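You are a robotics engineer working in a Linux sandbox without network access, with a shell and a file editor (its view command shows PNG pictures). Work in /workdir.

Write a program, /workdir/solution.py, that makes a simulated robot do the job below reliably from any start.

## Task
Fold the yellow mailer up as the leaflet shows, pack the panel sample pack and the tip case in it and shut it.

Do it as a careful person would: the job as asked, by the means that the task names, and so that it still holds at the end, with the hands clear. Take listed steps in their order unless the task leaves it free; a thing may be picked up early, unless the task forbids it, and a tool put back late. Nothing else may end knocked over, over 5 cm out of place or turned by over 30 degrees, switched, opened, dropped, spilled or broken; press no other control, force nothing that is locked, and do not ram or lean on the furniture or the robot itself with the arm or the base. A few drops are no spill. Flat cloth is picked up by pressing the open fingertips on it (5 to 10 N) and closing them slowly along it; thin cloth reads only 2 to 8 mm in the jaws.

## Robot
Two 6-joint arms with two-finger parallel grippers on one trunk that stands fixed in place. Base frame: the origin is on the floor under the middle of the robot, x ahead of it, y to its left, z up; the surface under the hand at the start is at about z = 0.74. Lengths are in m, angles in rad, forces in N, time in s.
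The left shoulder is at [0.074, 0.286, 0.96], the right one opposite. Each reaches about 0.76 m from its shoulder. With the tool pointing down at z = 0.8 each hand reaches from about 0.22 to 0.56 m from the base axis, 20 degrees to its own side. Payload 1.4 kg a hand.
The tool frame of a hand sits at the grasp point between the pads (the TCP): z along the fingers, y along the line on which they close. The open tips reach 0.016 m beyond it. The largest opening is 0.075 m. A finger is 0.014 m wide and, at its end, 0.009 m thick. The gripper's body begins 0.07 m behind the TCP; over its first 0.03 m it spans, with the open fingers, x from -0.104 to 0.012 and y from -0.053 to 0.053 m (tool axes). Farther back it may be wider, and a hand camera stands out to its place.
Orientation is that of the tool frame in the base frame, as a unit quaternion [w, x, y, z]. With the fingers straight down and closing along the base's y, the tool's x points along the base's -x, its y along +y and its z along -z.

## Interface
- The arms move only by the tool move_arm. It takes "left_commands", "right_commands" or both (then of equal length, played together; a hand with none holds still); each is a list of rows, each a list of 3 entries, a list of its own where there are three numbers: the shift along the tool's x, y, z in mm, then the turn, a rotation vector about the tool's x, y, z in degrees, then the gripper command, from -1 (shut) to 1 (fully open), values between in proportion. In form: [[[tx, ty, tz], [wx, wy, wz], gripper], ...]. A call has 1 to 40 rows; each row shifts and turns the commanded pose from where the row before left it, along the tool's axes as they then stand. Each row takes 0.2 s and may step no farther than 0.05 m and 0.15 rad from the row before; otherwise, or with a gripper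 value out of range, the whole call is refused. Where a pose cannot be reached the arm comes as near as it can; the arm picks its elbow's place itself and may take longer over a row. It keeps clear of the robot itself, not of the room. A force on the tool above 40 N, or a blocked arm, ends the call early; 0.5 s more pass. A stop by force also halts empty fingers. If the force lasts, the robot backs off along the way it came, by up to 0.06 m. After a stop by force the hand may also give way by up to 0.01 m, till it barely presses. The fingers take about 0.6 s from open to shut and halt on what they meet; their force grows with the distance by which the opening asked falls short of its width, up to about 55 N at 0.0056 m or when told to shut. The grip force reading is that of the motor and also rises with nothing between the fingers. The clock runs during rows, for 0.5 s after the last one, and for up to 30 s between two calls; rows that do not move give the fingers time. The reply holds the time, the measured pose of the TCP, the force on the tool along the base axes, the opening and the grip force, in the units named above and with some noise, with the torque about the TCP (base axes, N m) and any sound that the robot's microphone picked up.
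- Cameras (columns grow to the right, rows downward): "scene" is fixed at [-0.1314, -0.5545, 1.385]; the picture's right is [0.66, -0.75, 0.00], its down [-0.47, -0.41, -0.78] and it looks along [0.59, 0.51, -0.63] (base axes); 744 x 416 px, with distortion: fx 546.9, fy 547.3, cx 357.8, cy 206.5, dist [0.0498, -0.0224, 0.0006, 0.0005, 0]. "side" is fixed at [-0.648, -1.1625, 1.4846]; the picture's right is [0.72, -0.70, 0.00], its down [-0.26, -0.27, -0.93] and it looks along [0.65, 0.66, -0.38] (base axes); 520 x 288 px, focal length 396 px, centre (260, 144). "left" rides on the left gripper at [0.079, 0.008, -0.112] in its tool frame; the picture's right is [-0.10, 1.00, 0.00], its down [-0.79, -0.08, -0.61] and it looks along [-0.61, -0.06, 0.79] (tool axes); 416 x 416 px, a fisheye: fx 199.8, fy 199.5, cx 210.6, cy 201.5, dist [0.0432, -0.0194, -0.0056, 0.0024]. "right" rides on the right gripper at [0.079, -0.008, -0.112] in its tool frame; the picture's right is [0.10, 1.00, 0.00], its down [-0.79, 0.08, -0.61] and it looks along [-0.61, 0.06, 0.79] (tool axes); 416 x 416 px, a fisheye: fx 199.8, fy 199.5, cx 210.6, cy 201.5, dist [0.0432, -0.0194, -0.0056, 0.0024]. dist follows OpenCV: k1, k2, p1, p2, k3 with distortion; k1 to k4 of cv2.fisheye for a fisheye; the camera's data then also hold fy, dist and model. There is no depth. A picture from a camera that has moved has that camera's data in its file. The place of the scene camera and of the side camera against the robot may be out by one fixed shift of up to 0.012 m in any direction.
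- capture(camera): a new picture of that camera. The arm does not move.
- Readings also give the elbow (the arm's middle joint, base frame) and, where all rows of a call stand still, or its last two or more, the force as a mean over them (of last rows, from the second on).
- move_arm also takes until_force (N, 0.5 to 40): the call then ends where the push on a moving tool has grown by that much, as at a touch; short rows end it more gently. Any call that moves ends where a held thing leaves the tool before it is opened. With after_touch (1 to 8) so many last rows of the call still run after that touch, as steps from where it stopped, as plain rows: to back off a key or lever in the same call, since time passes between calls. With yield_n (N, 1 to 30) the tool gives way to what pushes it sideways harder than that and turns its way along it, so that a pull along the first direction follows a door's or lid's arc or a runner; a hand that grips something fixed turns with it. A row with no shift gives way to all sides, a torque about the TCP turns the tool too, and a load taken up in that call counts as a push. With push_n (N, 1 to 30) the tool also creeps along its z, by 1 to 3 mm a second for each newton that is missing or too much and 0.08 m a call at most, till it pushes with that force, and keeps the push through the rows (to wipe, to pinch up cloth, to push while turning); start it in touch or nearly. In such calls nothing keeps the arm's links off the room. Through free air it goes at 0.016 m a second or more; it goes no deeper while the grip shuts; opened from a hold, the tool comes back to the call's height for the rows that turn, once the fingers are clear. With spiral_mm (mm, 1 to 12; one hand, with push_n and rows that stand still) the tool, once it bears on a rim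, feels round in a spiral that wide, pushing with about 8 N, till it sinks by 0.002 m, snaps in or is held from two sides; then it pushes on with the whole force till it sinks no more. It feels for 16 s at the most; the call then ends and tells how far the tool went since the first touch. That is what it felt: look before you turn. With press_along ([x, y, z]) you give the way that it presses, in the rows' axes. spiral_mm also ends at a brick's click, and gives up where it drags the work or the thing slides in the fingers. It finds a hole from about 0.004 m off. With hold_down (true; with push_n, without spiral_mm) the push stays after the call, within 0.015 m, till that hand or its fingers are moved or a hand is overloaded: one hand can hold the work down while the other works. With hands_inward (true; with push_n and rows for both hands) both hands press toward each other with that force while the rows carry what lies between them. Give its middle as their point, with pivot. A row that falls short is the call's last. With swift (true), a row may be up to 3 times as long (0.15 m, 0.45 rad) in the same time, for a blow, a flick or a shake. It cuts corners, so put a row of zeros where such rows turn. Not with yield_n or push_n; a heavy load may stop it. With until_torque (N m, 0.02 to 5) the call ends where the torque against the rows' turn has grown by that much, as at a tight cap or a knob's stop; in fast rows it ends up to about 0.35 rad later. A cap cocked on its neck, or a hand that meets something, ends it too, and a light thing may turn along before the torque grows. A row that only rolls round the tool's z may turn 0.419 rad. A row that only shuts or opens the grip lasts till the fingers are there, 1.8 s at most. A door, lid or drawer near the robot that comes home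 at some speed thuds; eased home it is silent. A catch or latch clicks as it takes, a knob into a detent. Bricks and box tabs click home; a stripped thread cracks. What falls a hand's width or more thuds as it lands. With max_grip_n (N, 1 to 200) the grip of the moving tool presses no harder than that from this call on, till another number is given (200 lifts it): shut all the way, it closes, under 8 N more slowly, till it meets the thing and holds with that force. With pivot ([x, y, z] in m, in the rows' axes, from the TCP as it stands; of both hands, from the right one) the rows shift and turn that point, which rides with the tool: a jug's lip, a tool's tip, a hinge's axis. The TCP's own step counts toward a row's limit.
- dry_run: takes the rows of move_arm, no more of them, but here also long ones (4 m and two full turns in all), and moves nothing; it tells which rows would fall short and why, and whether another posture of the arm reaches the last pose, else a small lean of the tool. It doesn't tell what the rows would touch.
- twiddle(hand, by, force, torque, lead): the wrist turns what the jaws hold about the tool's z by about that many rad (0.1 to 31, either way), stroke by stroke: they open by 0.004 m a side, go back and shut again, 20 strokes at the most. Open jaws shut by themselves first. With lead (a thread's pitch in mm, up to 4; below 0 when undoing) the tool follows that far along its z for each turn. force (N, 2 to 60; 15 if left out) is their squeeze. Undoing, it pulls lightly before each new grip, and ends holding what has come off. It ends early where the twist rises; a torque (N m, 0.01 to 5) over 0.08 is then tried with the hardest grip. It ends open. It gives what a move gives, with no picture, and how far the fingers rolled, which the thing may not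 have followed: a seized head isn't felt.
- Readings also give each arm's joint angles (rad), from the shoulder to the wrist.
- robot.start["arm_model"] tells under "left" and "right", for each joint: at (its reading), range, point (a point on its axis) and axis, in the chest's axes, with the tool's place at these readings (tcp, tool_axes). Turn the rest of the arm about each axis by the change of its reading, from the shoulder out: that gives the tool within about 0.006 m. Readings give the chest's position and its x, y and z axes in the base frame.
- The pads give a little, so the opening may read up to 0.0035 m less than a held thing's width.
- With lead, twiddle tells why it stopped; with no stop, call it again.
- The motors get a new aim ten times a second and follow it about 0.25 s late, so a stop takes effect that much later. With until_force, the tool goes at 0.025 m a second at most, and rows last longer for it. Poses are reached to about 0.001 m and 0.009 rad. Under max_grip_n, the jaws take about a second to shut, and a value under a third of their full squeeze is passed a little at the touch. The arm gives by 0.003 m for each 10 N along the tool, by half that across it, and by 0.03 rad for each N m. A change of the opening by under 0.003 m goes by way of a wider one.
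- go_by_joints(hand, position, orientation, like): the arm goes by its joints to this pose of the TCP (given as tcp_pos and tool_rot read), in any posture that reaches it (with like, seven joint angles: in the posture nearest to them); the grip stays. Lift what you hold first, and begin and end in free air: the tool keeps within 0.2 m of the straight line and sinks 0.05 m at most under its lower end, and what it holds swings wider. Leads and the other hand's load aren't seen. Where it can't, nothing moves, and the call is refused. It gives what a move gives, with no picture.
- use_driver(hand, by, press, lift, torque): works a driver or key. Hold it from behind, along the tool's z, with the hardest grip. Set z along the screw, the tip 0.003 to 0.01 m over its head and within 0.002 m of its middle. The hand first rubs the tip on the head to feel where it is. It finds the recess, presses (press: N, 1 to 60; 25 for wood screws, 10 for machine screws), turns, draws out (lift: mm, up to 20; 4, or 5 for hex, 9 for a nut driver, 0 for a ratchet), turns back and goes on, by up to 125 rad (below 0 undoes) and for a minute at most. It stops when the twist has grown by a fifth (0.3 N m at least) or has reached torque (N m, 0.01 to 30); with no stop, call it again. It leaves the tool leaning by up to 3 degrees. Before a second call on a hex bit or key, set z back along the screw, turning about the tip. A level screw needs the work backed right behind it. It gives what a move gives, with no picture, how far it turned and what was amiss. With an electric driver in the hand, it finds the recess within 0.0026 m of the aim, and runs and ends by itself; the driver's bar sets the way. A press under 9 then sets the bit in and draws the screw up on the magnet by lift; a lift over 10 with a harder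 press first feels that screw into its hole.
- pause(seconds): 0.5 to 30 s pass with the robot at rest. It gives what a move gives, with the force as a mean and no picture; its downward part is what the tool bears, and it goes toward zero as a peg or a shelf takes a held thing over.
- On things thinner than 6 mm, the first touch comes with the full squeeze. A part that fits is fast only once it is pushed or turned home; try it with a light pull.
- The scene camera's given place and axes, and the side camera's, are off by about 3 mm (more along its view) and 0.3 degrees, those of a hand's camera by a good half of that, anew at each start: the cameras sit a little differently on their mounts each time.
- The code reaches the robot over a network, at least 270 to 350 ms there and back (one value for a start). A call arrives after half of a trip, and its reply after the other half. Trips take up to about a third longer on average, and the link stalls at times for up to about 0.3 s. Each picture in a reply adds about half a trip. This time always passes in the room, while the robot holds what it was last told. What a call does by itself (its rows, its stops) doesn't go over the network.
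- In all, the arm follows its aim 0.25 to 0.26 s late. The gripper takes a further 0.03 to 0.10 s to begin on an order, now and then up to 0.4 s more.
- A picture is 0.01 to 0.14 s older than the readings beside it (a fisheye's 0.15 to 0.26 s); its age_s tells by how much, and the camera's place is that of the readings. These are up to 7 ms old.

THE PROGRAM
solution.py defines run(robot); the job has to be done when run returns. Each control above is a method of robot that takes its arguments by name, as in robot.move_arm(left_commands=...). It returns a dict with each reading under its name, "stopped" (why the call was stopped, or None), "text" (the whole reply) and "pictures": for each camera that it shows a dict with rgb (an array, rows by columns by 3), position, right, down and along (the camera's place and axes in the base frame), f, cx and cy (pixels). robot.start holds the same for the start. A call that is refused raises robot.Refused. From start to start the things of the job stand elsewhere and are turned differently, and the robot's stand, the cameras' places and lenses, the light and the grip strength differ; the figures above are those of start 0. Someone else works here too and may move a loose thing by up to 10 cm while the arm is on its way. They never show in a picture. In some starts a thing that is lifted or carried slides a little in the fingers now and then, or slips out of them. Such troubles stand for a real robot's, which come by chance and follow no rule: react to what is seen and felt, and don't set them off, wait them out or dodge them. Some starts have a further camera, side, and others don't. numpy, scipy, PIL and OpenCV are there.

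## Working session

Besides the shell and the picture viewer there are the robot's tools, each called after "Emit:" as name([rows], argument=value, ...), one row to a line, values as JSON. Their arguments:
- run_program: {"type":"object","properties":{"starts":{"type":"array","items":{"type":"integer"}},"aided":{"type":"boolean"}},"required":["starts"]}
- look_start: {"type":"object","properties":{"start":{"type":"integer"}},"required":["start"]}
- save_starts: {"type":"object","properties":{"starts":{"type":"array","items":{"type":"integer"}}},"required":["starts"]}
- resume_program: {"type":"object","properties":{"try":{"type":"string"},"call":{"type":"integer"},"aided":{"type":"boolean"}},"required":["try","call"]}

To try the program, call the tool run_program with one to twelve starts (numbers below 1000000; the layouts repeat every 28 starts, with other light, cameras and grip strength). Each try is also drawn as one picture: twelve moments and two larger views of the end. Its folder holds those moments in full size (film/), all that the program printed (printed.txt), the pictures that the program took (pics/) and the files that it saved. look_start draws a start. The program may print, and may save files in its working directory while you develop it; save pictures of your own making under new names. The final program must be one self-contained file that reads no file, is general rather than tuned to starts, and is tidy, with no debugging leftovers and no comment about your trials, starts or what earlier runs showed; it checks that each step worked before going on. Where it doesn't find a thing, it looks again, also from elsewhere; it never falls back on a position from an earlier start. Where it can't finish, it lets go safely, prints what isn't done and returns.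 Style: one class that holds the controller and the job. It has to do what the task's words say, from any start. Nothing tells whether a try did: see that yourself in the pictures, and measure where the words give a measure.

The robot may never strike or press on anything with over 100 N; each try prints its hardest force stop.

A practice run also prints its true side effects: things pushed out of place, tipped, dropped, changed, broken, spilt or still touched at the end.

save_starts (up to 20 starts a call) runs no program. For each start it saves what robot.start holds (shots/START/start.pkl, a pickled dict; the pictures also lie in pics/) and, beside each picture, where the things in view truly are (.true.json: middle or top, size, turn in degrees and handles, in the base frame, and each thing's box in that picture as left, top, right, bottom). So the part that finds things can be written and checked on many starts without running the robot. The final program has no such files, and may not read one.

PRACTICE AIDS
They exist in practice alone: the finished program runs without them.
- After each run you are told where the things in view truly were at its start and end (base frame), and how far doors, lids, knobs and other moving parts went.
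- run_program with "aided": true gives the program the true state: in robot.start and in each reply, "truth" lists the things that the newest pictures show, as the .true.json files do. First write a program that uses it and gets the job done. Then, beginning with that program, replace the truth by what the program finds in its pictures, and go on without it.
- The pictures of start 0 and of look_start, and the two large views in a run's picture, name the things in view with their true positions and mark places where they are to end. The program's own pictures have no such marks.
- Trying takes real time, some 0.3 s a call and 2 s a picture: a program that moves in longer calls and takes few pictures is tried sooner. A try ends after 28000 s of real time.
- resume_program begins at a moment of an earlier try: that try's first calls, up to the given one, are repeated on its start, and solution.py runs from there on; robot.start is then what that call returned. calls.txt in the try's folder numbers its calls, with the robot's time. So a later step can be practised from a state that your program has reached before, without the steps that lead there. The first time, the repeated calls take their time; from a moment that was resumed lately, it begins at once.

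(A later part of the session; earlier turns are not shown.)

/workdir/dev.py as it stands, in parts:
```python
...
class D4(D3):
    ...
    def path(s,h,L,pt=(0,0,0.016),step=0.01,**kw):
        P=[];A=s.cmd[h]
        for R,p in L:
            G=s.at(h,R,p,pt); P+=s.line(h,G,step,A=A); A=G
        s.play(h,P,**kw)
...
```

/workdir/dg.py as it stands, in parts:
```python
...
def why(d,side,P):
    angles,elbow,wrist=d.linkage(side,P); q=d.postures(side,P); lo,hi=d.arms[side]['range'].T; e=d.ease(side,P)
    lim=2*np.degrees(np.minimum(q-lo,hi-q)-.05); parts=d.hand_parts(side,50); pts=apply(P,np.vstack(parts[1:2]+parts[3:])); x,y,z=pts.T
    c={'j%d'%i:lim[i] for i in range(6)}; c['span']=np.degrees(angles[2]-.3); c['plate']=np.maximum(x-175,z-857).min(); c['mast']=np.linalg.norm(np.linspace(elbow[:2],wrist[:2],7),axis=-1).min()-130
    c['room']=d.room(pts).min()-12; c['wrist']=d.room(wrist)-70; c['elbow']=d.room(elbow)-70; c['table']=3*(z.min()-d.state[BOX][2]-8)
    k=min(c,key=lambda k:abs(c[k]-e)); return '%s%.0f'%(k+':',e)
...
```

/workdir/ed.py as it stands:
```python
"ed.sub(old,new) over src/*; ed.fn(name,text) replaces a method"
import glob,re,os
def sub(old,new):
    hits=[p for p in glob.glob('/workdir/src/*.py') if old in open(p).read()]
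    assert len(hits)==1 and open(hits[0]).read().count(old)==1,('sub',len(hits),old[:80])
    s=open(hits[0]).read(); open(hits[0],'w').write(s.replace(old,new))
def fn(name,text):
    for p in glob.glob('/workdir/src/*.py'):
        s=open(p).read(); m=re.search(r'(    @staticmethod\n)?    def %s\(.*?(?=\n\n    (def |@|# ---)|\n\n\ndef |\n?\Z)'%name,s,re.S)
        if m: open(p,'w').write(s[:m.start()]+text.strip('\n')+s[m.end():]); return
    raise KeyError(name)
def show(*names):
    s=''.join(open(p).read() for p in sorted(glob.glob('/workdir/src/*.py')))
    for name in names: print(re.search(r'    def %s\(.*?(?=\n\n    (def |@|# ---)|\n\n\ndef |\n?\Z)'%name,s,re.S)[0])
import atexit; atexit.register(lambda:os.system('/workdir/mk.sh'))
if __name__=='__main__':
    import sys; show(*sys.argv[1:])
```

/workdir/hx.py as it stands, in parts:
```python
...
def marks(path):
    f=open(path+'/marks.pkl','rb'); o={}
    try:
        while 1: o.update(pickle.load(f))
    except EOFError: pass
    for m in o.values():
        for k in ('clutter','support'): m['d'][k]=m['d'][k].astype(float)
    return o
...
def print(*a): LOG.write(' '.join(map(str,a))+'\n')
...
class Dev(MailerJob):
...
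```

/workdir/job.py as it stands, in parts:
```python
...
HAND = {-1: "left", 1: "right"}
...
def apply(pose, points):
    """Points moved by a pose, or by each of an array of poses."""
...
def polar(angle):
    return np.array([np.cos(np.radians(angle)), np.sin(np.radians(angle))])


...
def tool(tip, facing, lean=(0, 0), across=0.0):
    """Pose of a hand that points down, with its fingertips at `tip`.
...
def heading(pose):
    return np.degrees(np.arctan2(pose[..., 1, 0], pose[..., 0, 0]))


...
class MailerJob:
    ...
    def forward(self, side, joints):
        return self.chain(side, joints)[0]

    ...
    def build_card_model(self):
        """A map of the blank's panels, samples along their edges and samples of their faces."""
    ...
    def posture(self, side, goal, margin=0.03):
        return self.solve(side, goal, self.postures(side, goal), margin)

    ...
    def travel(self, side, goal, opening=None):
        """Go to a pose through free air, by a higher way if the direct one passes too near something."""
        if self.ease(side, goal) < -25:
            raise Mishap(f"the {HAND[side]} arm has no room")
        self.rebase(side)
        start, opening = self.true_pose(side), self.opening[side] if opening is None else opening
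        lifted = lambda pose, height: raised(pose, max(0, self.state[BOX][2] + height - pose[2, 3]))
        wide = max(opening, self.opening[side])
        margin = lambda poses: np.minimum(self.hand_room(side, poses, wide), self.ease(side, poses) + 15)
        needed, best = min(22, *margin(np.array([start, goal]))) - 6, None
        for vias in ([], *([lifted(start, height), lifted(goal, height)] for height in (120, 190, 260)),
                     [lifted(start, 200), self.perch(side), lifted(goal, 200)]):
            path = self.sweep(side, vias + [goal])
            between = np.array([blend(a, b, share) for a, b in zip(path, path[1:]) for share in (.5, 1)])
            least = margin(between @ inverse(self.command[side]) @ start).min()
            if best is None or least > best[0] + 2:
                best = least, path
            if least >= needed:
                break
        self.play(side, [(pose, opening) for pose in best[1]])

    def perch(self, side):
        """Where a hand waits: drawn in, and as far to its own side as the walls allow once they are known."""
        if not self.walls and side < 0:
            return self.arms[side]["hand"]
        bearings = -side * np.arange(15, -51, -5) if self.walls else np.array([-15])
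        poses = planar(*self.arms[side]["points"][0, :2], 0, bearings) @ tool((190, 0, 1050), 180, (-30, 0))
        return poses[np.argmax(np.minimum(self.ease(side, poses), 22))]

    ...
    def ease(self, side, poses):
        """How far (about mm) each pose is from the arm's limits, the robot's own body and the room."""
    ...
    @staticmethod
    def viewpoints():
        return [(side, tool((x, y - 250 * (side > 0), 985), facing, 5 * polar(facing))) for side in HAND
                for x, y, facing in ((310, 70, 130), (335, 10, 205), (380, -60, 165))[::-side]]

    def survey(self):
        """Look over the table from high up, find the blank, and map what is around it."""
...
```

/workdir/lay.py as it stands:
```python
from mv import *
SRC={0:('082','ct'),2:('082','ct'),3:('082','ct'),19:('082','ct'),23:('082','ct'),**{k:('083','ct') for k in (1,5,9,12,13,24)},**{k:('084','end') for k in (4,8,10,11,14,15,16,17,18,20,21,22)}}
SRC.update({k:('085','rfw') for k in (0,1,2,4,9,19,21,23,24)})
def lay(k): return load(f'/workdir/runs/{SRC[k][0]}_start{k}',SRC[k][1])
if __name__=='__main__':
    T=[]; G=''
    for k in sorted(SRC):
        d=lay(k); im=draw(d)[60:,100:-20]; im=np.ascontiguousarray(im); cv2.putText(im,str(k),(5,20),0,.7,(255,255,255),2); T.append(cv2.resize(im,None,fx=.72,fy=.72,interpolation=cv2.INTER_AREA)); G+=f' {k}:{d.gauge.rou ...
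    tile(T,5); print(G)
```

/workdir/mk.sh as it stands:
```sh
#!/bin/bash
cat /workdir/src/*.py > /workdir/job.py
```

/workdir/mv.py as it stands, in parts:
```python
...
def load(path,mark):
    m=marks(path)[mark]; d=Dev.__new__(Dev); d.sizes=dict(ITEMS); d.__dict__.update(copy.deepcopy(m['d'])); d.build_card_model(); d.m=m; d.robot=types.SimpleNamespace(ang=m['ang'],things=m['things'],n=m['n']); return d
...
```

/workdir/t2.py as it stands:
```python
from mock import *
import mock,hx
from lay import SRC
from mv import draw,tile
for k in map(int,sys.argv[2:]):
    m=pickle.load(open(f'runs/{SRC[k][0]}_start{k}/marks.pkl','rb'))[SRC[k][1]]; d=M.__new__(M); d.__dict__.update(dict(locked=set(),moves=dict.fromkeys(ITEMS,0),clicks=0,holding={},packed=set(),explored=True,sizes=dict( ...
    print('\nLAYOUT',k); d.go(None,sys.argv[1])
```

```bash
cd /workdir; cat src/g_pack.py; cat lg.sh; cat runs/086_start0/log.txt | head -20
```

```text
    # ------------------------------------------------------------------ the items

    def item_grips(self, name, plain):
        """Poses of a hand that takes an item, in the item's frame, and how awkward they are. Plain ones fit into the box."""
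        reach = self.sizes[name][0] / 2 - 14
        ways = (lattice((0, 180), 0, (-6, 2, 10, 18), 0) if plain else
                lattice((0, 180), reach * np.array([0, -.4, .4, 1]), np.arange(-15, 46, 7.5), (-14, -7, 0, 7, 14))).reshape(-1, 4)
        return (np.array([planar(0, 0, 0, flip) @ tool((offset, 0, 7), 0, (lean, across)) for flip, offset, lean, across in ways]),
                np.abs(ways[:, 1:]) @ (.15, .08, .5))

    def berths(self, side, name, grip, box):
        """The two poses at a box in which a hand can let an item go, and the room that each has."""
        tip, tilt = BERTHS[name]
        poses = np.array([frame(turn((np.radians(tilt), 0, 0)), tip) @ planar(0, 0, -7, flip) @ grip for flip in (0, 180)])
        return poses, np.array([np.minimum(*(self.ease(side, box @ pose @ frame(place=(0, 0, -back))) for back in (0, 105))) for pose in poses])

    def best_grip(self, name, plain, *skip, hands=HAND):
        """The best way to take an item where it lies: room, hand and grip. A plain grip must also reach the box, unless that is skipped."""
        grips, awkward = self.item_grips(name, plain)
        poses, choices = self.items[name] @ grips, []
        for side in hands:
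            room = np.minimum.reduce([self.ease(side, poses), self.ease(side, raised(poses @ frame(place=(0, 0, -50)), 20)) + 6,
                                      2 * self.hand_room(side, poses, self.sizes[name][1] + 20, name, *skip) + 2])
            if plain and "mailer" not in skip:
                room = np.minimum(room, self.berths(side, name, grips, self.box())[1].max(0) + 5)
            best = np.argmax(np.minimum(room, 22) - awkward - 20 * (room < 2))
            choices.append((min(room[best], 22) - awkward[best] - 20 * (room[best] < 2), side, room[best], grips[best]))
        _, side, room, grip = max(choices)
        return room, side, grip

    def spot_merit(self, name, poses, busy):
        """How well an item would lie at each pose: out of the way, on the table and easy to take."""
        outline = apply(poses, lattice((-.5, 0, .5), (-.5, .5), 0).reshape(-1, 3) * self.sizes[name])
        merit = np.minimum.reduce([self.mapped(busy, outline) - 15, self.mapped(self.support, outline) - 5,
                                   self.room(outline) - 8, self.item_room(outline, name) - 22]).min(-1)
        likely = merit > -60
        reach = [self.ease(side, poses[likely] @ grip) for side in HAND for grip in self.item_grips(name, True)[0]]
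        merit[likely] = np.minimum(merit[likely], 2 * np.max(reach, 0) - 16)
        return merit

    def distances(self, points):
        """A map of the distance to the nearest of some points."""
        free = np.ones(MAP_SIZE[::-1], bool)
        cells = np.clip(np.rint((points.reshape(-1, 3)[:, :2] - MAP_CORNER) / MAP_STEP), 0, np.array(MAP_SIZE) - 1).astype(int)
        free[cells[:, 1], cells[:, 0]] = False
        taken = ndimage.binary_closing(~free, iterations=4) | ~free
        return (ndimage.distance_transform_edt(~taken) - ndimage.distance_transform_edt(taken)) * MAP_STEP

    def find_items(self):
        """Look over the whole table for items whose place is not known."""
        for side, pose in self.viewpoints():
            if set(ITEMS) <= set(self.items) | self.packed:
                return
            self.park(-side)
            self.travel(side, pose, 75)
            self.note_items([self.snap(side)])
        if not set(ITEMS) <= set(self.items) | self.packed:
            raise Mishap("an item is not in sight")

    def sight_item(self, side, name):
        """Correct an item's place from a new picture. Gives how far it was off."""
        before = self.items.pop(name)
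        found = self.find_item(self.snap(side), name, before)
        if not found:
            raise Mishap(f"the {name} is not where it was")
        _, pose, self.sizes[name] = found
        self.items[name] = pose @ planar(0, 0, 0, 180 * (abs(wrap(heading(pose) - heading(before))) > 90))
        return self.apart(before, self.items[name])

    def pick(self, name, side, grip):
        self.park(-side)
        self.let_go(side)
        self.travel(side, raised(self.items[name] @ grip @ frame(place=(0, 0, -50)), 20), min(self.sizes[name][1] + 26, 75))
        if self.sight_item(side, name) > 30:
            raise Mishap(f"the {name} has moved")
        goal = self.items[name] @ grip
        self.move(side, raised(goal, 25), goal)
        self.settle(side, goal, 1.5)
        self.stay(side, 7, 0, max_grip_n=30)
        self.holding[side] = name, goal
        self.note("picked", side)
        self.check_hold(side)
        self.move(side, raised(goal, 45))
        self.check_hold(side)

    def check_hold(self, side):
        if not self.holds(side):
            raise Mishap(f"the {self.holding[side][0]} is not in the {HAND[side]} hand")

    def holds(self, side):
        return -7 < self.width(side) - self.sizes[self.holding[side][0]][1] < 5

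    def set_down(self, side, goal, back, spread):
        """Lower the item in hand to a pose, open the jaws by `spread` and draw them back."""
        name = self.holding[side][0]
        self.move(side, goal @ frame(place=(0, 0, -20)), step=12)
        self.settle(side, goal @ frame(place=(0, 0, -20)), 1.5)
        self.move(side, goal, step=6)
        self.note("down", side)
        if self.true_pose(side)[2, 3] > goal[2, 3] + 14:
            raise Mishap(f"the {name} does not go down")
        del self.holding[side]
        self.stay(side, 4, self.sizes[name][1] + spread, max_grip_n=200)
        self.rebase(side)
        self.move(side, self.true_pose(side) @ frame(place=(0, 0, -back)), step=15)

    def stage(self, name, busy):
        """Put an item where it is out of the way and easy to take. Tells whether it was moved."""
        if self.moves[name] > 3:
            return False
        self.moves[name] += 1
        if self.best_grip(name, False)[0] < 3:
            self.rake(name)
            return True
        places = lattice(np.arange(200, 620, 15), np.arange(-480, 320, 15), self.state[BOX][2], np.arange(0, 360, 20)).reshape(-1, 4)
        spots, plans = planar(*places[(self.mapped(busy, places) > 20) & (self.mapped(self.support, places) > 15)].T), []
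        merits = self.spot_merit(name, spots, busy)
        spots, merits = spots[merits > 0], merits[merits > 0]
        merits = (np.minimum(merits, 20) + np.minimum(self.mapped(busy, spots[:, :3, 3]), 130) / 6
                  - np.linalg.norm(spots[:, :3, 3] - self.items[name][:3, 3], axis=1) / 50)
        for side in HAND:
            room, _, grip = self.best_grip(name, False, hands=[side])
            order = np.argsort(-merits)[:3000 * (room >= 3)]
            clear = np.minimum(self.ease(side, spots[order] @ grip), self.ease(side, raised(spots[order] @ grip @ frame(place=(0, 0, -50)), 20)))
            for index in order[clear > 6][:200]:
                if self.hand_room(side, spots[index] @ grip, self.sizes[name][1] + 16, name) > 4:
                    plans.append((merits[index] + min(room, 10), side, grip, spots[index]))
                    break
        if plans:
            self.note("stage %s %.0f %s" % (name, max(plans)[0], max(plans)[3][:2, 3]))
            _, side, grip, spot = max(plans)
            self.pick(name, side, grip)
            self.travel(side, raised(spot @ grip, 50))
            self.check_hold(side)
            self.items[name] = spot
            self.set_down(side, raised(spot @ grip, 1), 60, 16)
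            self.sight_item(side, name)
        return bool(plans)

    def rake(self, name):
        """Push an item that cannot be taken to where it can."""
        size, grips = np.array(self.sizes[name]), self.item_grips(name, True)[0]
        rim = np.vstack([lattice(np.linspace(-.8, .8, 5), (-1, 1), 0).reshape(-1, 3), [(-1, 0, 0), (1, 0, 0)]])
        merit = lambda poses: 4 * np.minimum(np.max([self.ease(side, poses[:, None] @ grips) for side in HAND], (0, 2)), 12)
        side = self.nudge(self.items[name], rim * size / 2, np.trunc(rim), (0, 0, 0), np.hypot(*size[:2]) / 3.5, merit, size[2])
        self.sight_item(side, name)

    def inside(self, pose, name):
        """Whether an item at that pose lies on the box's floor, within its walls."""
        corners = apply(inverse(self.box()) @ pose, lattice((-.5, .5), (-.5, .5), 0).reshape(-1, 3) * self.sizes[name])
        return bool((np.abs(corners[:, :2]) < (86, 59)).all())

    def pack(self, name):
        self.find_items()
        if self.inside(self.items[name], name):
            return self.packed.add(name)
        room, side, grip = self.best_grip(name, True, "mailer")
        if room >= 3:
            self.bring("pack", side, load=(name, grip))
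        for side in HAND:
            self.park(side)
        room, side, grip = self.best_grip(name, True)
        if room < 3 and self.stage(name, self.distances(apply(self.box(), self.footprint(1))) - 70):
            return
        berths, rooms = self.berths(side, name, grip, self.box())
        berth = berths[rooms.argmax()]
        self.pick(name, side, grip)
        self.rise(side, 100)
        self.approach(side, self.box() @ berth @ frame(place=(0, 0, -92)), 0)
        self.check_hold(side)
        self.items[name] = self.box() @ planar(*BERTHS[name][0][:2], CARD, 0)
        self.set_down(side, self.box() @ berth, 105, 8)
        self.stay(side, 3, 75)
        self.watch(side)
        self.sight_item(side, name)
        self.note("packed %s" % (inverse(self.box()) @ self.items[name])[:2, 3].round())
        if self.inside(self.items[name], name):
            self.packed.add(name)
#!/bin/bash
# lg.sh RUNDIR [from [to]] : a run's log
d=/workdir/runs/$1; [ -d $d ] || d=$(ls -d $d* | tail -1); f=$d/log.txt
sed -n "/== ${2:-[a-z]}/,/== ${3:-zzz} /p" $f | grep -v "^!! Not" | grep -v "${X:-zzzz}" | sed 's/ dB-\?0,-\?0,-\?0//; s/ (the readings.*//; s/stopped in row/row/; s/the force on the tool passed its limit at/force/; s/; the commanded pose.*//; s/ (1 is at the shoulder)//; s/ wrong0.00//; s/ cpu [0-9]* wall/ w/; s/^!! While [^:]*:/!!/' | grep -v "^ end #[0-9]* *$" | cut -c1-${W:-125}
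2 1 vm
== fm call 0 t 0 cpu 1 wall 1
!! While finding the mailer: the left arm has no room.
== fm2 call 6 t 12 cpu 2 wall 12
!! While finding the mailer: the left arm has no room.
== fm3 call 11 t 20 cpu 2 wall 22
!! While finding the mailer: the left arm has no room.
== fm4 call 16 t 29 cpu 2 wall 31
!! While finding the mailer: the left arm has no room.
!! Not done: finding the mailer, raising the front wall, folding the back wall, folding the front wall, folding the left back ear, folding the left front ear, folding the right back ear, folding the right front ear, rolling the right wall, rolling the left wall, packing the tip case, packing the sample pack, folding the right wing, folding the tuck flap, folding the left wing, shutting the lid
== end call 21 t 38 cpu 3 wall 40 rss 104
```

```bash
cd /workdir; cat > /tmp/a.py <<'E'
import sys; sys.path.insert(0,'/workdir')
from hx import *
from dg import why
import pickle,types
st=pickle.load(open('shots/0/start.pkl','rb'))
d=MailerJob(types.SimpleNamespace(start=st))
for s,p in d.viewpoints(): print(s,p[:3,3],d.ease(s,p), why(d,s,p))
for s in HAND: print(s,d.ease(s,d.perch(s)),why(d,s,d.perch(s)))
E
python3 /tmp/a.py; cat dg.py | head -30; cat tt.sh
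```

```text
"best place of steps: dg.py step[,side] layouts.."
from mv import *
from lay import SRC
def lay(k):
    m=marks(f'runs/{SRC[k][0]}_start{k}')[SRC[k][1]]; d=Dev.__new__(Dev); d.__dict__.update(dict(locked=set(),holding={},packed=set(),sizes=dict(ITEMS))); d.__dict__.update(m['d']); d.build_card_model(); return d
def why(d,side,P):
    angles,elbow,wrist=d.linkage(side,P); q=d.postures(side,P); lo,hi=d.arms[side]['range'].T; e=d.ease(side,P)
    lim=2*np.degrees(np.minimum(q-lo,hi-q)-.05); parts=d.hand_parts(side,50); pts=apply(P,np.vstack(parts[1:2]+parts[3:])); x,y,z=pts.T
    c={'j%d'%i:lim[i] for i in range(6)}; c['span']=np.degrees(angles[2]-.3); c['plate']=np.maximum(x-175,z-857).min(); c['mast']=np.linalg.norm(np.linspace(elbow[:2],wrist[:2],7),axis=-1).min()-130
    c['room']=d.room(pts).min()-12; c['wrist']=d.room(wrist)-70; c['elbow']=d.room(elbow)-70; c['table']=3*(z.min()-d.state[BOX][2]-8)
    k=min(c,key=lambda k:abs(c[k]-e)); return '%s%.0f'%(k+':',e)
ANG={'book':{'front':40},'front':{'front':80,'back':68},'ears':{'front':85,'back':68}}
def setang(d,step):
    a=ANG.get(step)
    if a is None:
        a={'front':88,'back':88,**{w+' ear'+e:90 for w in('front','back') for e in '+-'}}
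        if step!='roll': a.update({w+e:90 for w in('outer','top','inner') for e in '+-'})
    for k,v in a.items(): d.state[FOLD+INDEX[k]]=v
if __name__=='__main__':
  T=[]
  for k in map(int,sys.argv[2:]):
    d=lay(k); d.items={}
    for a in sys.argv[1].split(':'):
        step,side=(a.split(',')+['1'])[:2]; side=int(side); step=step.replace('_',' '); setang(d,step)
        pl=lattice(np.arange(210,520,10),np.arange(-440,260,15),d.state[BOX][2],np.arange(-170,0,8)).reshape(-1,4); r=np.concatenate([d.fitness(step,side,p)[0] for p in np.array_split(pl,4)]); b=pl[r.argmax()]; d.state[BOX]=b
        w=[why(d,h,d.box()@P) for h,P in d.step_poses(step,side)]
        print(k,a,'room %.0f n%d'%(r.max(),(r>6).sum()),b[[0,1,3]].round().astype(int),'card%.0f'%(d.room(apply(d.box(),d.step_points(step,side))).min()-6),*['%d%s'%(i,x) for i,x in enumerate(w) if float(x.split(':')[1])<r.max()+8])
        T.append(draw(d))
  tile(T[:8],4)
#!/bin/bash
# tt.sh UNTIL layouts.. : mock runs on two cores
export MALLOC_TRIM_THRESHOLD_=1000000000 MALLOC_MMAP_THRESHOLD_=1000000000 OPENBLAS_NUM_THREADS=1
u=$1; shift; n=$(( ($#+1)/2 ))
if [ $# -gt 0 ]; then timeout 550 python3 t2.py $u ${@:1:$n} > /tmp/a.out 2>&1 &
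timeout 550 python3 t2.py $u ${@:$((n+1))} > /tmp/b.out 2>&1; wait; fi
cat /tmp/a.out /tmp/b.out | grep -v "^While\|^Not done" | sed 's/!! Not done.*//; s/ fm:0.*//; s/While [^:]*://' | tr -d '\n' | sed "s/LAYOUT/\nL/g; s/  */ /g; s/\.\.*/./g; s/\['[^]]*\]//g; s/approach.travel/app/g; s/, /,/g" | cut -c1-${W:-600}; echoTraceback (most recent call last):
  File "/tmp/a.py", line 6, in <module>
    d=MailerJob(types.SimpleNamespace(start=st))
  File "/workdir/job.py", line 197, in __init__
    self.arms = {side: self.read_arm(robot.start["arm_model"][name]) for side, name in HAND.items()}
                                     ~~~~~~~~~~~^^^^^^^^^^^^^
KeyError: 'arm_model'
```

```bash
cd /workdir; cat > /tmp/a.py <<'E'
import sys; sys.path.insert(0,'/workdir')
from hx import *
from dg import why
m=marks('runs/086_start0')['fm']; d=Dev.__new__(Dev); d.__dict__.update(m['d']); d.build_card_model()
for s,p in d.viewpoints(): print(s,p[:3,3],d.ease(s,p), why(d,s,p), d.posture(s,p)[1])
for s in HAND: print(s,d.ease(s,d.perch(s)),why(d,s,d.perch(s)))
E
python3 /tmp/a.py
```

```text
-1 [ 309.1   71.1 1000.9] 10.978995243084709 j3:11 0.006676337151971042
-1 [ 333.7    9.4 1000.9] -7.061926675475283 j3:-7 0.015602427146680435
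-1 [ 378.7  -59.6 1000.9] -61.427441350671906 j2:-61 95.9406885653361
1 [ 378.7 -309.6 1000.9] 13.932149502610642 j3:14 0.010448180222907909
1 [ 333.7 -240.6 1000.9] 17.491608846034577 j3:17 0.002433776303511762
1 [ 309.1 -178.9 1000.9] 11.698646037026062 j3:12 0.014290711804356752
-1 0.2704360793017439 j3:0
1 24.217148887645735 j3:24
```

```bash
cd /workdir; cat >> /tmp/a.py <<'E'
s,p=d.viewpoints()[2]; q=d.forward(s,d.posture(s,p)[0]); print(apply(q,(0,0,TIP)), heading(q), q[:3,2]*100)
for x,y,f,l in ((330,-5,165,15),(320,-10,165,18),(330,0,165,20),(340,0,165,20),(335,-10,165,22),(335,-10,150,22)):
    p=tool((x,y,985),f,l*polar(f-20)); print(x,y,f,l,why(d,-1,p))
E
python3 /tmp/a.py | tail -7
```

```text
[405.  -86.5 982.3] 167.31808644203088 [ 29.7 -24.8 -92.2]
330 -5 165 15 j3:27
320 -10 165 18 j3:37
330 0 165 20 j3:44
340 0 165 20 j3:43
335 -10 165 22 span:48
335 -10 150 22 span:47
```

```bash
cd /workdir; cat >> /tmp/a.py <<'E'
for x,y,f,l,h in ((400,-80,165,23,140),(390,-70,165,22,140),(390,-70,165,22,165),(380,-60,165,22,165),(380,-60,150,20,150),(335,10,205,10,205),(335,10,205,10,150)):
    p=tool((x,y,985),f,l*polar(h)); print(x,y,f,l,h,why(d,-1,p))
E
python3 /tmp/a.py | tail -7
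```

```text
400 -80 165 23 140 span:5
390 -70 165 22 140 span:12
390 -70 165 22 165 span:-5
380 -60 165 22 165 span:10
380 -60 150 20 150 span:8
335 10 205 10 205 j3:-2
335 10 205 10 150 j3:20
```

```bash
cd /workdir; cat > /tmp/e.py <<'E'
from ed import *
fn('viewpoints','''    def viewpoints():
        return [(side, tool((x, y, 985), facing, lean)) for side, x, y, facing, lean in (
            (-1, 310, 70, 130, (-3, 4)), (-1, 335, 10, 205, (-8, 3)), (-1, 390, -70, 165, (-17, 14)),
            (1, 380, -310, 165, (-5, 1)), (1, 335, -240, 205, (-5, -2)), (1, 310, -180, 130, (-3, 4)))]
''')
sub("if self.ease(side, goal) < -25:","if self.explored and self.ease(side, goal) < -25:")
E
cp /tmp/e.py e_.py; python3 e_.py; grep -n -B2 -A5 "def viewpoints" job.py; python3 /tmp/a.py | head -6
```

```text
1106-        return max((sight[:3] for sight in found if sight[0] > .5), key=lambda sight: sight[0], default=None)
1107-
1108:    def viewpoints():
1109-        return [(side, tool((x, y, 985), facing, lean)) for side, x, y, facing, lean in (
1110-            (-1, 310, 70, 130, (-3, 4)), (-1, 335, 10, 205, (-8, 3)), (-1, 390, -70, 165, (-17, 14)),
1111-            (1, 380, -310, 165, (-5, 1)), (1, 335, -240, 205, (-5, -2)), (1, 310, -180, 130, (-3, 4)))]
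1112-
1113-    def survey(self):Traceback (most recent call last):
  File "/tmp/a.py", line 5, in <module>
    for s,p in d.viewpoints(): print(s,p[:3,3],d.ease(s,p), why(d,s,p), d.posture(s,p)[1])
               ~~~~~~~~~~~~^^
TypeError: MailerJob.viewpoints() takes 0 positional arguments but 1 was given
```

Emit:
run_program(starts=[0], aided=true)

```text
start 0: the program ran to its end; ended at 0 s after 0 calls; force stops 0; side effects: none; picture: runs/087_start0/film.png
truly, at the start (base frame, m): yellow mailer middle [0.332, -0.103, 0.741], turned 138.0 degrees; panel sample pack middle [0.489, 0.055, 0.749], turned 30.0 degrees; yellow mailer inside top [0.329, -0.106, 0.743], turned 138.0 degrees; tip case middle [0.597, -0.129, 0.748], turned 121.0 degrees; yellow mailer left back ear middle [0.358, -0.236, 0.741], turned to 0.0 degrees (shut 90.0, open 0.0); yellow mailer back wall middle [0.276, -0.165, 0.741], turned to -0.0 degrees (shut 90.0, open 0.0); yellow mailer left lid wing middle [0.294, -0.292, 0.741], turned to 0.0 degrees (shut 90.0, open 0.0); yellow mailer right front ear middle [0.307, 0.031, 0.741], turned to -0.0 degrees (shut 90.0, open 0.0); yellow mailer left outer wall middle [0.42, -0.182, 0.741], turned to -0.0 degrees (shut 90.0, open 0.0); yellow mailer right wall top middle [0.22, -0.002, 0.741], turned to -0.0 degrees (shut 90.0, open 0.0); yellow mailer right inner wall middle [0.196, 0.02, 0.741], turned to -0.0 degrees (shut 90.0, open 0.0); yellow mailer lid middle [0.221, -0.226, 0.741], turned to -0.0 degrees (shut 90.0, open 0.0); yellow mailer right outer wall middle [0.245, -0.024, 0.741], turned to -0.0 degrees (shut 90.0, open 0.0); yellow mailer left wall top middle [0.444, -0.204, 0.741], turned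 to 0.0 degrees (shut 90.0, open 0.0); yellow mailer left inner wall middle [0.468, -0.225, 0.741], turned to 0.0 degrees (shut 90.0, open 0.0); yellow mailer left front ear middle [0.468, -0.115, 0.741], turned to -0.0 degrees (shut 90.0, open 0.0)
truly, at the end (base frame, m): yellow mailer middle [0.332, -0.103, 0.741], turned 138.0 degrees; panel sample pack middle [0.489, 0.055, 0.749], turned 30.0 degrees; yellow mailer inside top [0.329, -0.106, 0.743], turned 138.0 degrees; tip case middle [0.597, -0.129, 0.748], turned 121.0 degrees; yellow mailer left back ear middle [0.358, -0.236, 0.741], turned to 0.0 degrees (shut 90.0, open 0.0); yellow mailer back wall middle [0.276, -0.165, 0.741], turned to -0.0 degrees (shut 90.0, open 0.0); yellow mailer left lid wing middle [0.294, -0.292, 0.741], turned to 0.0 degrees (shut 90.0, open 0.0); yellow mailer right front ear middle [0.307, 0.031, 0.741], turned to -0.0 degrees (shut 90.0, open 0.0); yellow mailer left outer wall middle [0.42, -0.182, 0.741], turned to -0.0 degrees (shut 90.0, open 0.0); yellow mailer right wall top middle [0.22, -0.002, 0.741], turned to -0.0 degrees (shut 90.0, open 0.0); yellow mailer right inner wall middle [0.196, 0.02, 0.741], turned to -0.0 degrees (shut 90.0, open 0.0); yellow mailer lid middle [0.221, -0.226, 0.741], turned to -0.0 degrees (shut 90.0, open 0.0); yellow mailer right outer wall middle [0.245, -0.024, 0.741], turned to -0.0 degrees (shut 90.0, open 0.0); yellow mailer left wall top middle [0.444, -0.204, 0.741], turned to 0.0 degrees (shut 90.0, open 0.0); yellow mailer left inner wall middle [0.468, -0.225, 0.741], turned to 0.0 degrees (shut 90.0, open 0.0); yellow mailer left front ear middle [0.468, -0.115, 0.741], turned to -0.0 degrees (shut 90.0, open 0.0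)
truly, parts that move: yellow mailer left back ear turns from 90 (shut) to 0 (open) degrees: 0 at the start, 0 to 0 on the way, 0 at the end; yellow mailer back wall turns from 90 (shut) to 0 (open) degrees: -0 at the start, -0 to -0 on the way, -0 at the end; yellow mailer left lid wing turns from 90 (shut) to 0 (open) degrees: 0 at the start, 0 to 0 on the way, 0 at the end; yellow mailer right front ear turns from 90 (shut) to 0 (open) degrees: -0 at the start, -0 to -0 on the way, -0 at the end; yellow mailer left outer wall turns from 90 (shut) to 0 (open) degrees: -0 at the start, -0 to -0 on the way, -0 at the end; yellow mailer right wall top turns from 90 (shut) to 0 (open) degrees: -0 at the start, -0 to -0 on the way, -0 at the end; yellow mailer right inner wall turns from 90 (shut) to 0 (open) degrees: -0 at the start, -0 to -0 on the way, -0 at the end; yellow mailer lid turns from 90 (shut) to 0 (open) degrees: -0 at the start, -0 to -0 on the way, -0 at the end
t,s.tries.get(key,s.tries['']))
  File "/workdir/job.py", line 2046, in achieve
    action()
    ~~~~~~^^
  File "/workdir/hx.py", line 109, in act
    action(); s.tell(' end')
    ~~~~~~^^
  File "/workdir/hx.py", line 97, in explore
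    super().explore()
    ~~~~~~~~~~~~~~~^^
  File "/workdir/job.py", line 1997, in explore
    shots, first = self.survey()
                   ~~~~~~~~~~~^^
  File "/workdir/job.py", line 1116, in survey
    for side, pose in self.viewpoints():
                      ~~~~~~~~~~~~~~~^^
TypeError: MailerJob.viewpoints() takes 0 positional arguments but 1 was given
```

```bash
cd /workdir; cat ed.py; cat > e_.py <<'E'
from ed import *
sub("    def viewpoints():","    @staticmethod\n    def viewpoints():")
E
python3 e_.py; python3 /tmp/a.py | head -6
```

```text
"ed.sub(old,new) over src/*; ed.fn(name,text) replaces a method"
import glob,re,os
def sub(old,new):
    hits=[p for p in glob.glob('/workdir/src/*.py') if old in open(p).read()]
    assert len(hits)==1 and open(hits[0]).read().count(old)==1,('sub',len(hits),old[:80])
    s=open(hits[0]).read(); open(hits[0],'w').write(s.replace(old,new))
def fn(name,text):
    for p in glob.glob('/workdir/src/*.py'):
        s=open(p).read(); m=re.search(r'(    @staticmethod\n)?    def %s\(.*?(?=\n\n    (def |@|# ---)|\n\n\ndef |\n?\Z)'%name,s,re.S)
        if m: open(p,'w').write(s[:m.start()]+text.strip('\n')+s[m.end():]); return
    raise KeyError(name)
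def show(*names):
    s=''.join(open(p).read() for p in sorted(glob.glob('/workdir/src/*.py')))
    for name in names: print(re.search(r'    def %s\(.*?(?=\n\n    (def |@|# ---)|\n\n\ndef |\n?\Z)'%name,s,re.S)[0])
import atexit; atexit.register(lambda:os.system('/workdir/mk.sh'))
if __name__=='__main__':
    import sys; show(*sys.argv[1:])
-1 [ 309.2   71.1 1000.9] 10.864500320910357 j3:11 0.006655924951727241
-1 [ 332.8   10.8 1000.8] 13.586288273218454 j3:14 0.013274578297334264
-1 [385.4 -66.2 999.8] 12.307428407495124 span:12 0.0002353799407838108
1 [ 378.6 -309.7 1000.9] 14.326821593950044 j3:14 0.010619264026177536
1 [ 333.6 -240.6 1000.9] 18.39693118439063 j3:18 0.0025342305028062386
1 [ 309.2 -178.9 1000.9] 11.143469604193816 j3:11 0.014360230341301225
```

Emit:
run_program(starts=[0,9], aided=true)

```text
start 0: the program ran to its end; ended at 1407 s after 690 calls; force stops 3, the hardest at 48 N; side effects: none; picture: runs/088_start0/film.png
truly, at the start (base frame, m): yellow mailer middle [0.332, -0.103, 0.741], turned 138.0 degrees; panel sample pack middle [0.489, 0.055, 0.749], turned 30.0 degrees; yellow mailer inside top [0.329, -0.106, 0.743], turned 138.0 degrees; tip case middle [0.597, -0.129, 0.748], turned 121.0 degrees; yellow mailer left back ear middle [0.358, -0.236, 0.741], turned to 0.0 degrees (shut 90.0, open 0.0); yellow mailer back wall middle [0.276, -0.165, 0.741], turned to -0.0 degrees (shut 90.0, open 0.0); yellow mailer left lid wing middle [0.294, -0.292, 0.741], turned to 0.0 degrees (shut 90.0, open 0.0); yellow mailer right front ear middle [0.307, 0.031, 0.741], turned to -0.0 degrees (shut 90.0, open 0.0); yellow mailer left outer wall middle [0.42, -0.182, 0.741], turned to -0.0 degrees (shut 90.0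, open 0.0); yellow mailer right wall top middle [0.22, -0.002, 0.741], turned to -0.0 degrees (shut 90.0, open 0.0); yellow mailer right inner wall middle [0.196, 0.02, 0.741], turned to -0.0 degrees (shut 90.0, open 0.0); yellow mailer lid middle [0.221, -0.226, 0.741], turned to -0.0 degrees (shut 90.0, open 0.0); yellow mailer right outer wall middle [0.245, -0.024, 0.741], turned to -0.0 degrees (shut 90.0, open 0.0); yellow mailer left wall top middle [0.444, -0.204, 0.741], turned to 0.0 degrees (shut 90.0, open 0.0); yellow mailer left inner wall middle [0.468, -0.225, 0.741], turned to 0.0 degrees (shut 90.0, open 0.0); yellow mailer left front ear middle [0.468, -0.115, 0.741], turned to -0.0 degrees (shut 90.0, open 0.0)
truly, at the end (base frame, m): yellow mailer middle [0.388, -0.25, 0.741], turned -120.0 degrees; panel sample pack middle [0.266, -0.477, 0.749], turned -100.0 degrees; yellow mailer inside top [0.392, -0.252, 0.743], turned -120.0 degrees; tip case middle [0.369, -0.477, 0.748], turned 80.0 degrees; yellow mailer tuck flap middle [0.431, -0.275, 0.931], turned to 0.3 degrees (shut 90.0, open 0.0); yellow mailer right lid wing middle [0.383, -0.361, 0.853], turned to 0.6 degrees (shut 90.0, open 0.0); yellow mailer right wall top middle [0.345, -0.324, 0.801], turned to 85.6 degrees (shut 90.0, open 0.0); yellow mailer lid middle [0.433, -0.276, 0.853], turned to 0.2 degrees (shut 90.0, open 0.0); yellow mailer right outer wall middle [0.344, -0.326, 0.771], turned to 89.6 degrees (shut 90.0, open 0.0); yellow mailer right inner wall middle [0.347, -0.321, 0.772], turned to 94.7 degrees (shut 90.0, open 0.0); driver card middle [0.191, -0.424, 0.76], turned -130.0 degrees; yellow mailer front wall middle [0.342, -0.223, 0.771], turned to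 90.6 degrees (shut 90.0, open 0.0); wire spool middle [0.124, -0.477, 0.757], turned -135.0 degrees; yellow mailer left lid wing middle [0.483, -0.191, 0.853], turned to 0.5 degrees (shut 90.0, open 0.0); yellow mailer back wall middle [0.435, -0.277, 0.771], turned to 91.2 degrees (shut 90.0, open 0.0); pressure washer middle [0.046, -0.414, 0.744], turned -135.0 degrees
truly, parts that move: yellow mailer left back ear turns from 90 (shut) to 0 (open) degrees: 0 at the start, 0 to 0 on the way, 0 at the end; yellow mailer back wall turns from 90 (shut) to 0 (open) degrees: -0 at the start, -0 to -0 on the way, -0 at the end; yellow mailer left lid wing turns from 90 (shut) to 0 (open) degrees: 0 at the start, 0 to 0 on the way, 0 at the end; yellow mailer right front ear turns from 90 (shut) to 0 (open) degrees: -0 at the start, -0 to -0 on the way, -0 at the end; yellow mailer left outer wall turns from 90 (shut) to 0 (open) degrees: -0 at the start, -0 to -0 on the way, 0 at the end; yellow mailer right wall top turns from 90 (shut) to 0 (open) degrees: -0 at the start, -0 to -0 on the way, -0 at the end; yellow mailer right inner wall turns from 90 (shut) to 0 (open) degrees: -0 at the start, -0 to -0 on the way, -0 at the end; yellow mailer lid turns from 90 (shut) to 0 (open) degrees: -0 at the start, -0 to -0 on the way, -0 at the end
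While raising the front wall: stopped in row 6 (right hand): the force on the tool passed 
While folding the back wall: the right arm fell short.
While rolling the left wall: stopped in row 8 (left hand): the force on the tool passed it
While rolling the left wall: stopped in row 8 (left hand): the force on the tool passed it
While rolling the left wall: the mailer does not look as it should.
Not done: rolling the left wall, packing the tip case, packing the sample pack, folding th
 fm:1 rfw:5 fbw:2 ffw:2 flbe:1 flfe:1 frbe:1 frfe:2 rrw:1 rlw:4

start 9: the program ran to its end; ended at 430 s after 215 calls; force stops 0; side effects: none; picture: runs/088_start9/film.png
truly, at the start (base frame, m): yellow mailer middle [0.316, -0.138, 0.741], turned -108.0 degrees; panel sample pack middle [0.489, 0.114, 0.749], turned -43.0 degrees; yellow mailer inside top [0.319, -0.139, 0.743], turned -108.0 degrees; tip case middle [0.663, -0.067, 0.748], turned 39.0 degrees; yellow mailer left front ear middle [0.271, -0.009, 0.741], turned to -0.0 degrees (shut 90.0, open 0.0); yellow mailer left inner wall middle [0.372, 0.037, 0.741], turned to 0.0 degrees (shut 90.0, open 0.0); yellow mailer left wall top middle [0.362, 0.006, 0.741], turned to 0.0 degrees (shut 90.0, open 0.0); yellow mailer left outer wall middle [0.352, -0.025, 0.741], turned to -0.0 degrees (shut 90.0, open 0.0); yellow mailer right outer wall middle [0.28, -0.25, 0.741], turned to -0.0 degrees (shut 90.0, open 0.0); yellow mailer front wall middle [0.236, -0.112, 0.741], turned to 0.0 degrees (shut 90.0, open 0.0); yellow mailer right front ear middle [0.204, -0.216, 0.741], turned to -0.0 degrees (shut 90.0, open 0.0); yellow mailer back wall middle [0.395, -0.163, 0.741], turned to -0.0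 degrees (shut 90.0, open 0.0); yellow mailer right wall top middle [0.27, -0.281, 0.741], turned to 0.0 degrees (shut 90.0, open 0.0); yellow mailer right back ear middle [0.361, -0.266, 0.741], turned to 0.0 degrees (shut 90.0, open 0.0); yellow mailer right inner wall middle [0.26, -0.312, 0.741], turned to 0.0 degrees (shut 90.0, open 0.0); yellow mailer left back ear middle [0.427, -0.059, 0.741], turned to 0.0 degrees (shut 90.0, open 0.0)
truly, at the end (base frame, m): yellow mailer middle [0.31, -0.049, 0.742], turned -104.0 degrees; panel sample pack middle [0.489, 0.114, 0.749], turned -43.0 degrees; yellow mailer inside top [0.314, -0.05, 0.743], turned -104.0 degrees; tip case middle [0.663, -0.067, 0.748], turned 39.0 degrees; driver card middle [0.191, -0.424, 0.76], turned -130.0 degrees; yellow mailer right inner wall middle [0.267, -0.227, 0.742], turned to 0.0 degrees (shut 90.0, open 0.0); yellow mailer left inner wall middle [0.353, 0.129, 0.742], turned to 0.0 degrees (shut 90.0, open 0.0); wire spool middle [0.124, -0.477, 0.757], turned -135.0 degrees; yellow mailer right wall top middle [0.275, -0.196, 0.742], turned to 0.1 degrees (shut 90.0, open 0.0); yellow mailer left front ear middle [0.257, 0.075, 0.75], turned to 0.3 degrees (shut 90.0, open 0.0); yellow mailer left wall top middle [0.345, 0.097, 0.742], turned to 0.0 degrees (shut 90.0, open 0.0); yellow mailer right outer wall middle [0.282, -0.164, 0.742], turned to 0.1 degrees (shut 90.0, open 0.0); yellow mailer right front ear middle [0.206, -0.136, 0.75], turned to 0.2 degrees (shut 90.0, open 0.0); yellow mailer left outer wall middle [0.337, 0.065, 0.742], turned to 0.0 degrees (shut 90.0, open 0.0); yellow mailer right back ear middle [0.364, -0.174, 0.742], turned to 0.1 degrees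 (shut 90.0, open 0.0); yellow mailer right lid wing middle [0.448, -0.184, 0.742], turned to 0.2 degrees (shut 90.0, open 0.0)
truly, parts that move: yellow mailer left front ear turns from 90 (shut) to 0 (open) degrees: -0 at the start, -0 to 0.3 on the way, 0.3 at the end; yellow mailer left inner wall turns from 90 (shut) to 0 (open) degrees: 0 at the start, 0 to 0 on the way, 0 at the end; yellow mailer left wall top turns from 90 (shut) to 0 (open) degrees: 0 at the start, 0 to 0 on the way, 0 at the end; yellow mailer left outer wall turns from 90 (shut) to 0 (open) degrees: -0 at the start, -0 to -0 on the way, 0 at the end; yellow mailer right outer wall turns from 90 (shut) to 0 (open) degrees: -0 at the start, -0 to -0 on the way, -0 at the end; yellow mailer front wall turns from 90 (shut) to 0 (open) degrees: 0 at the start, 0 to 0.1 on the way, 0.1 at the end; yellow mailer right front ear turns from 90 (shut) to 0 (open) degrees: -0 at the start, -0 to -0 on the way, -0 at the end; yellow mailer back wall turns from 90 (shut) to 0 (open) degrees: -0 at the start, -0 to -0 on the way, -0 at the end
Not done: raising the front wall, folding the back wall, folding the front wall, folding t
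 fm:1 rfw:9
```

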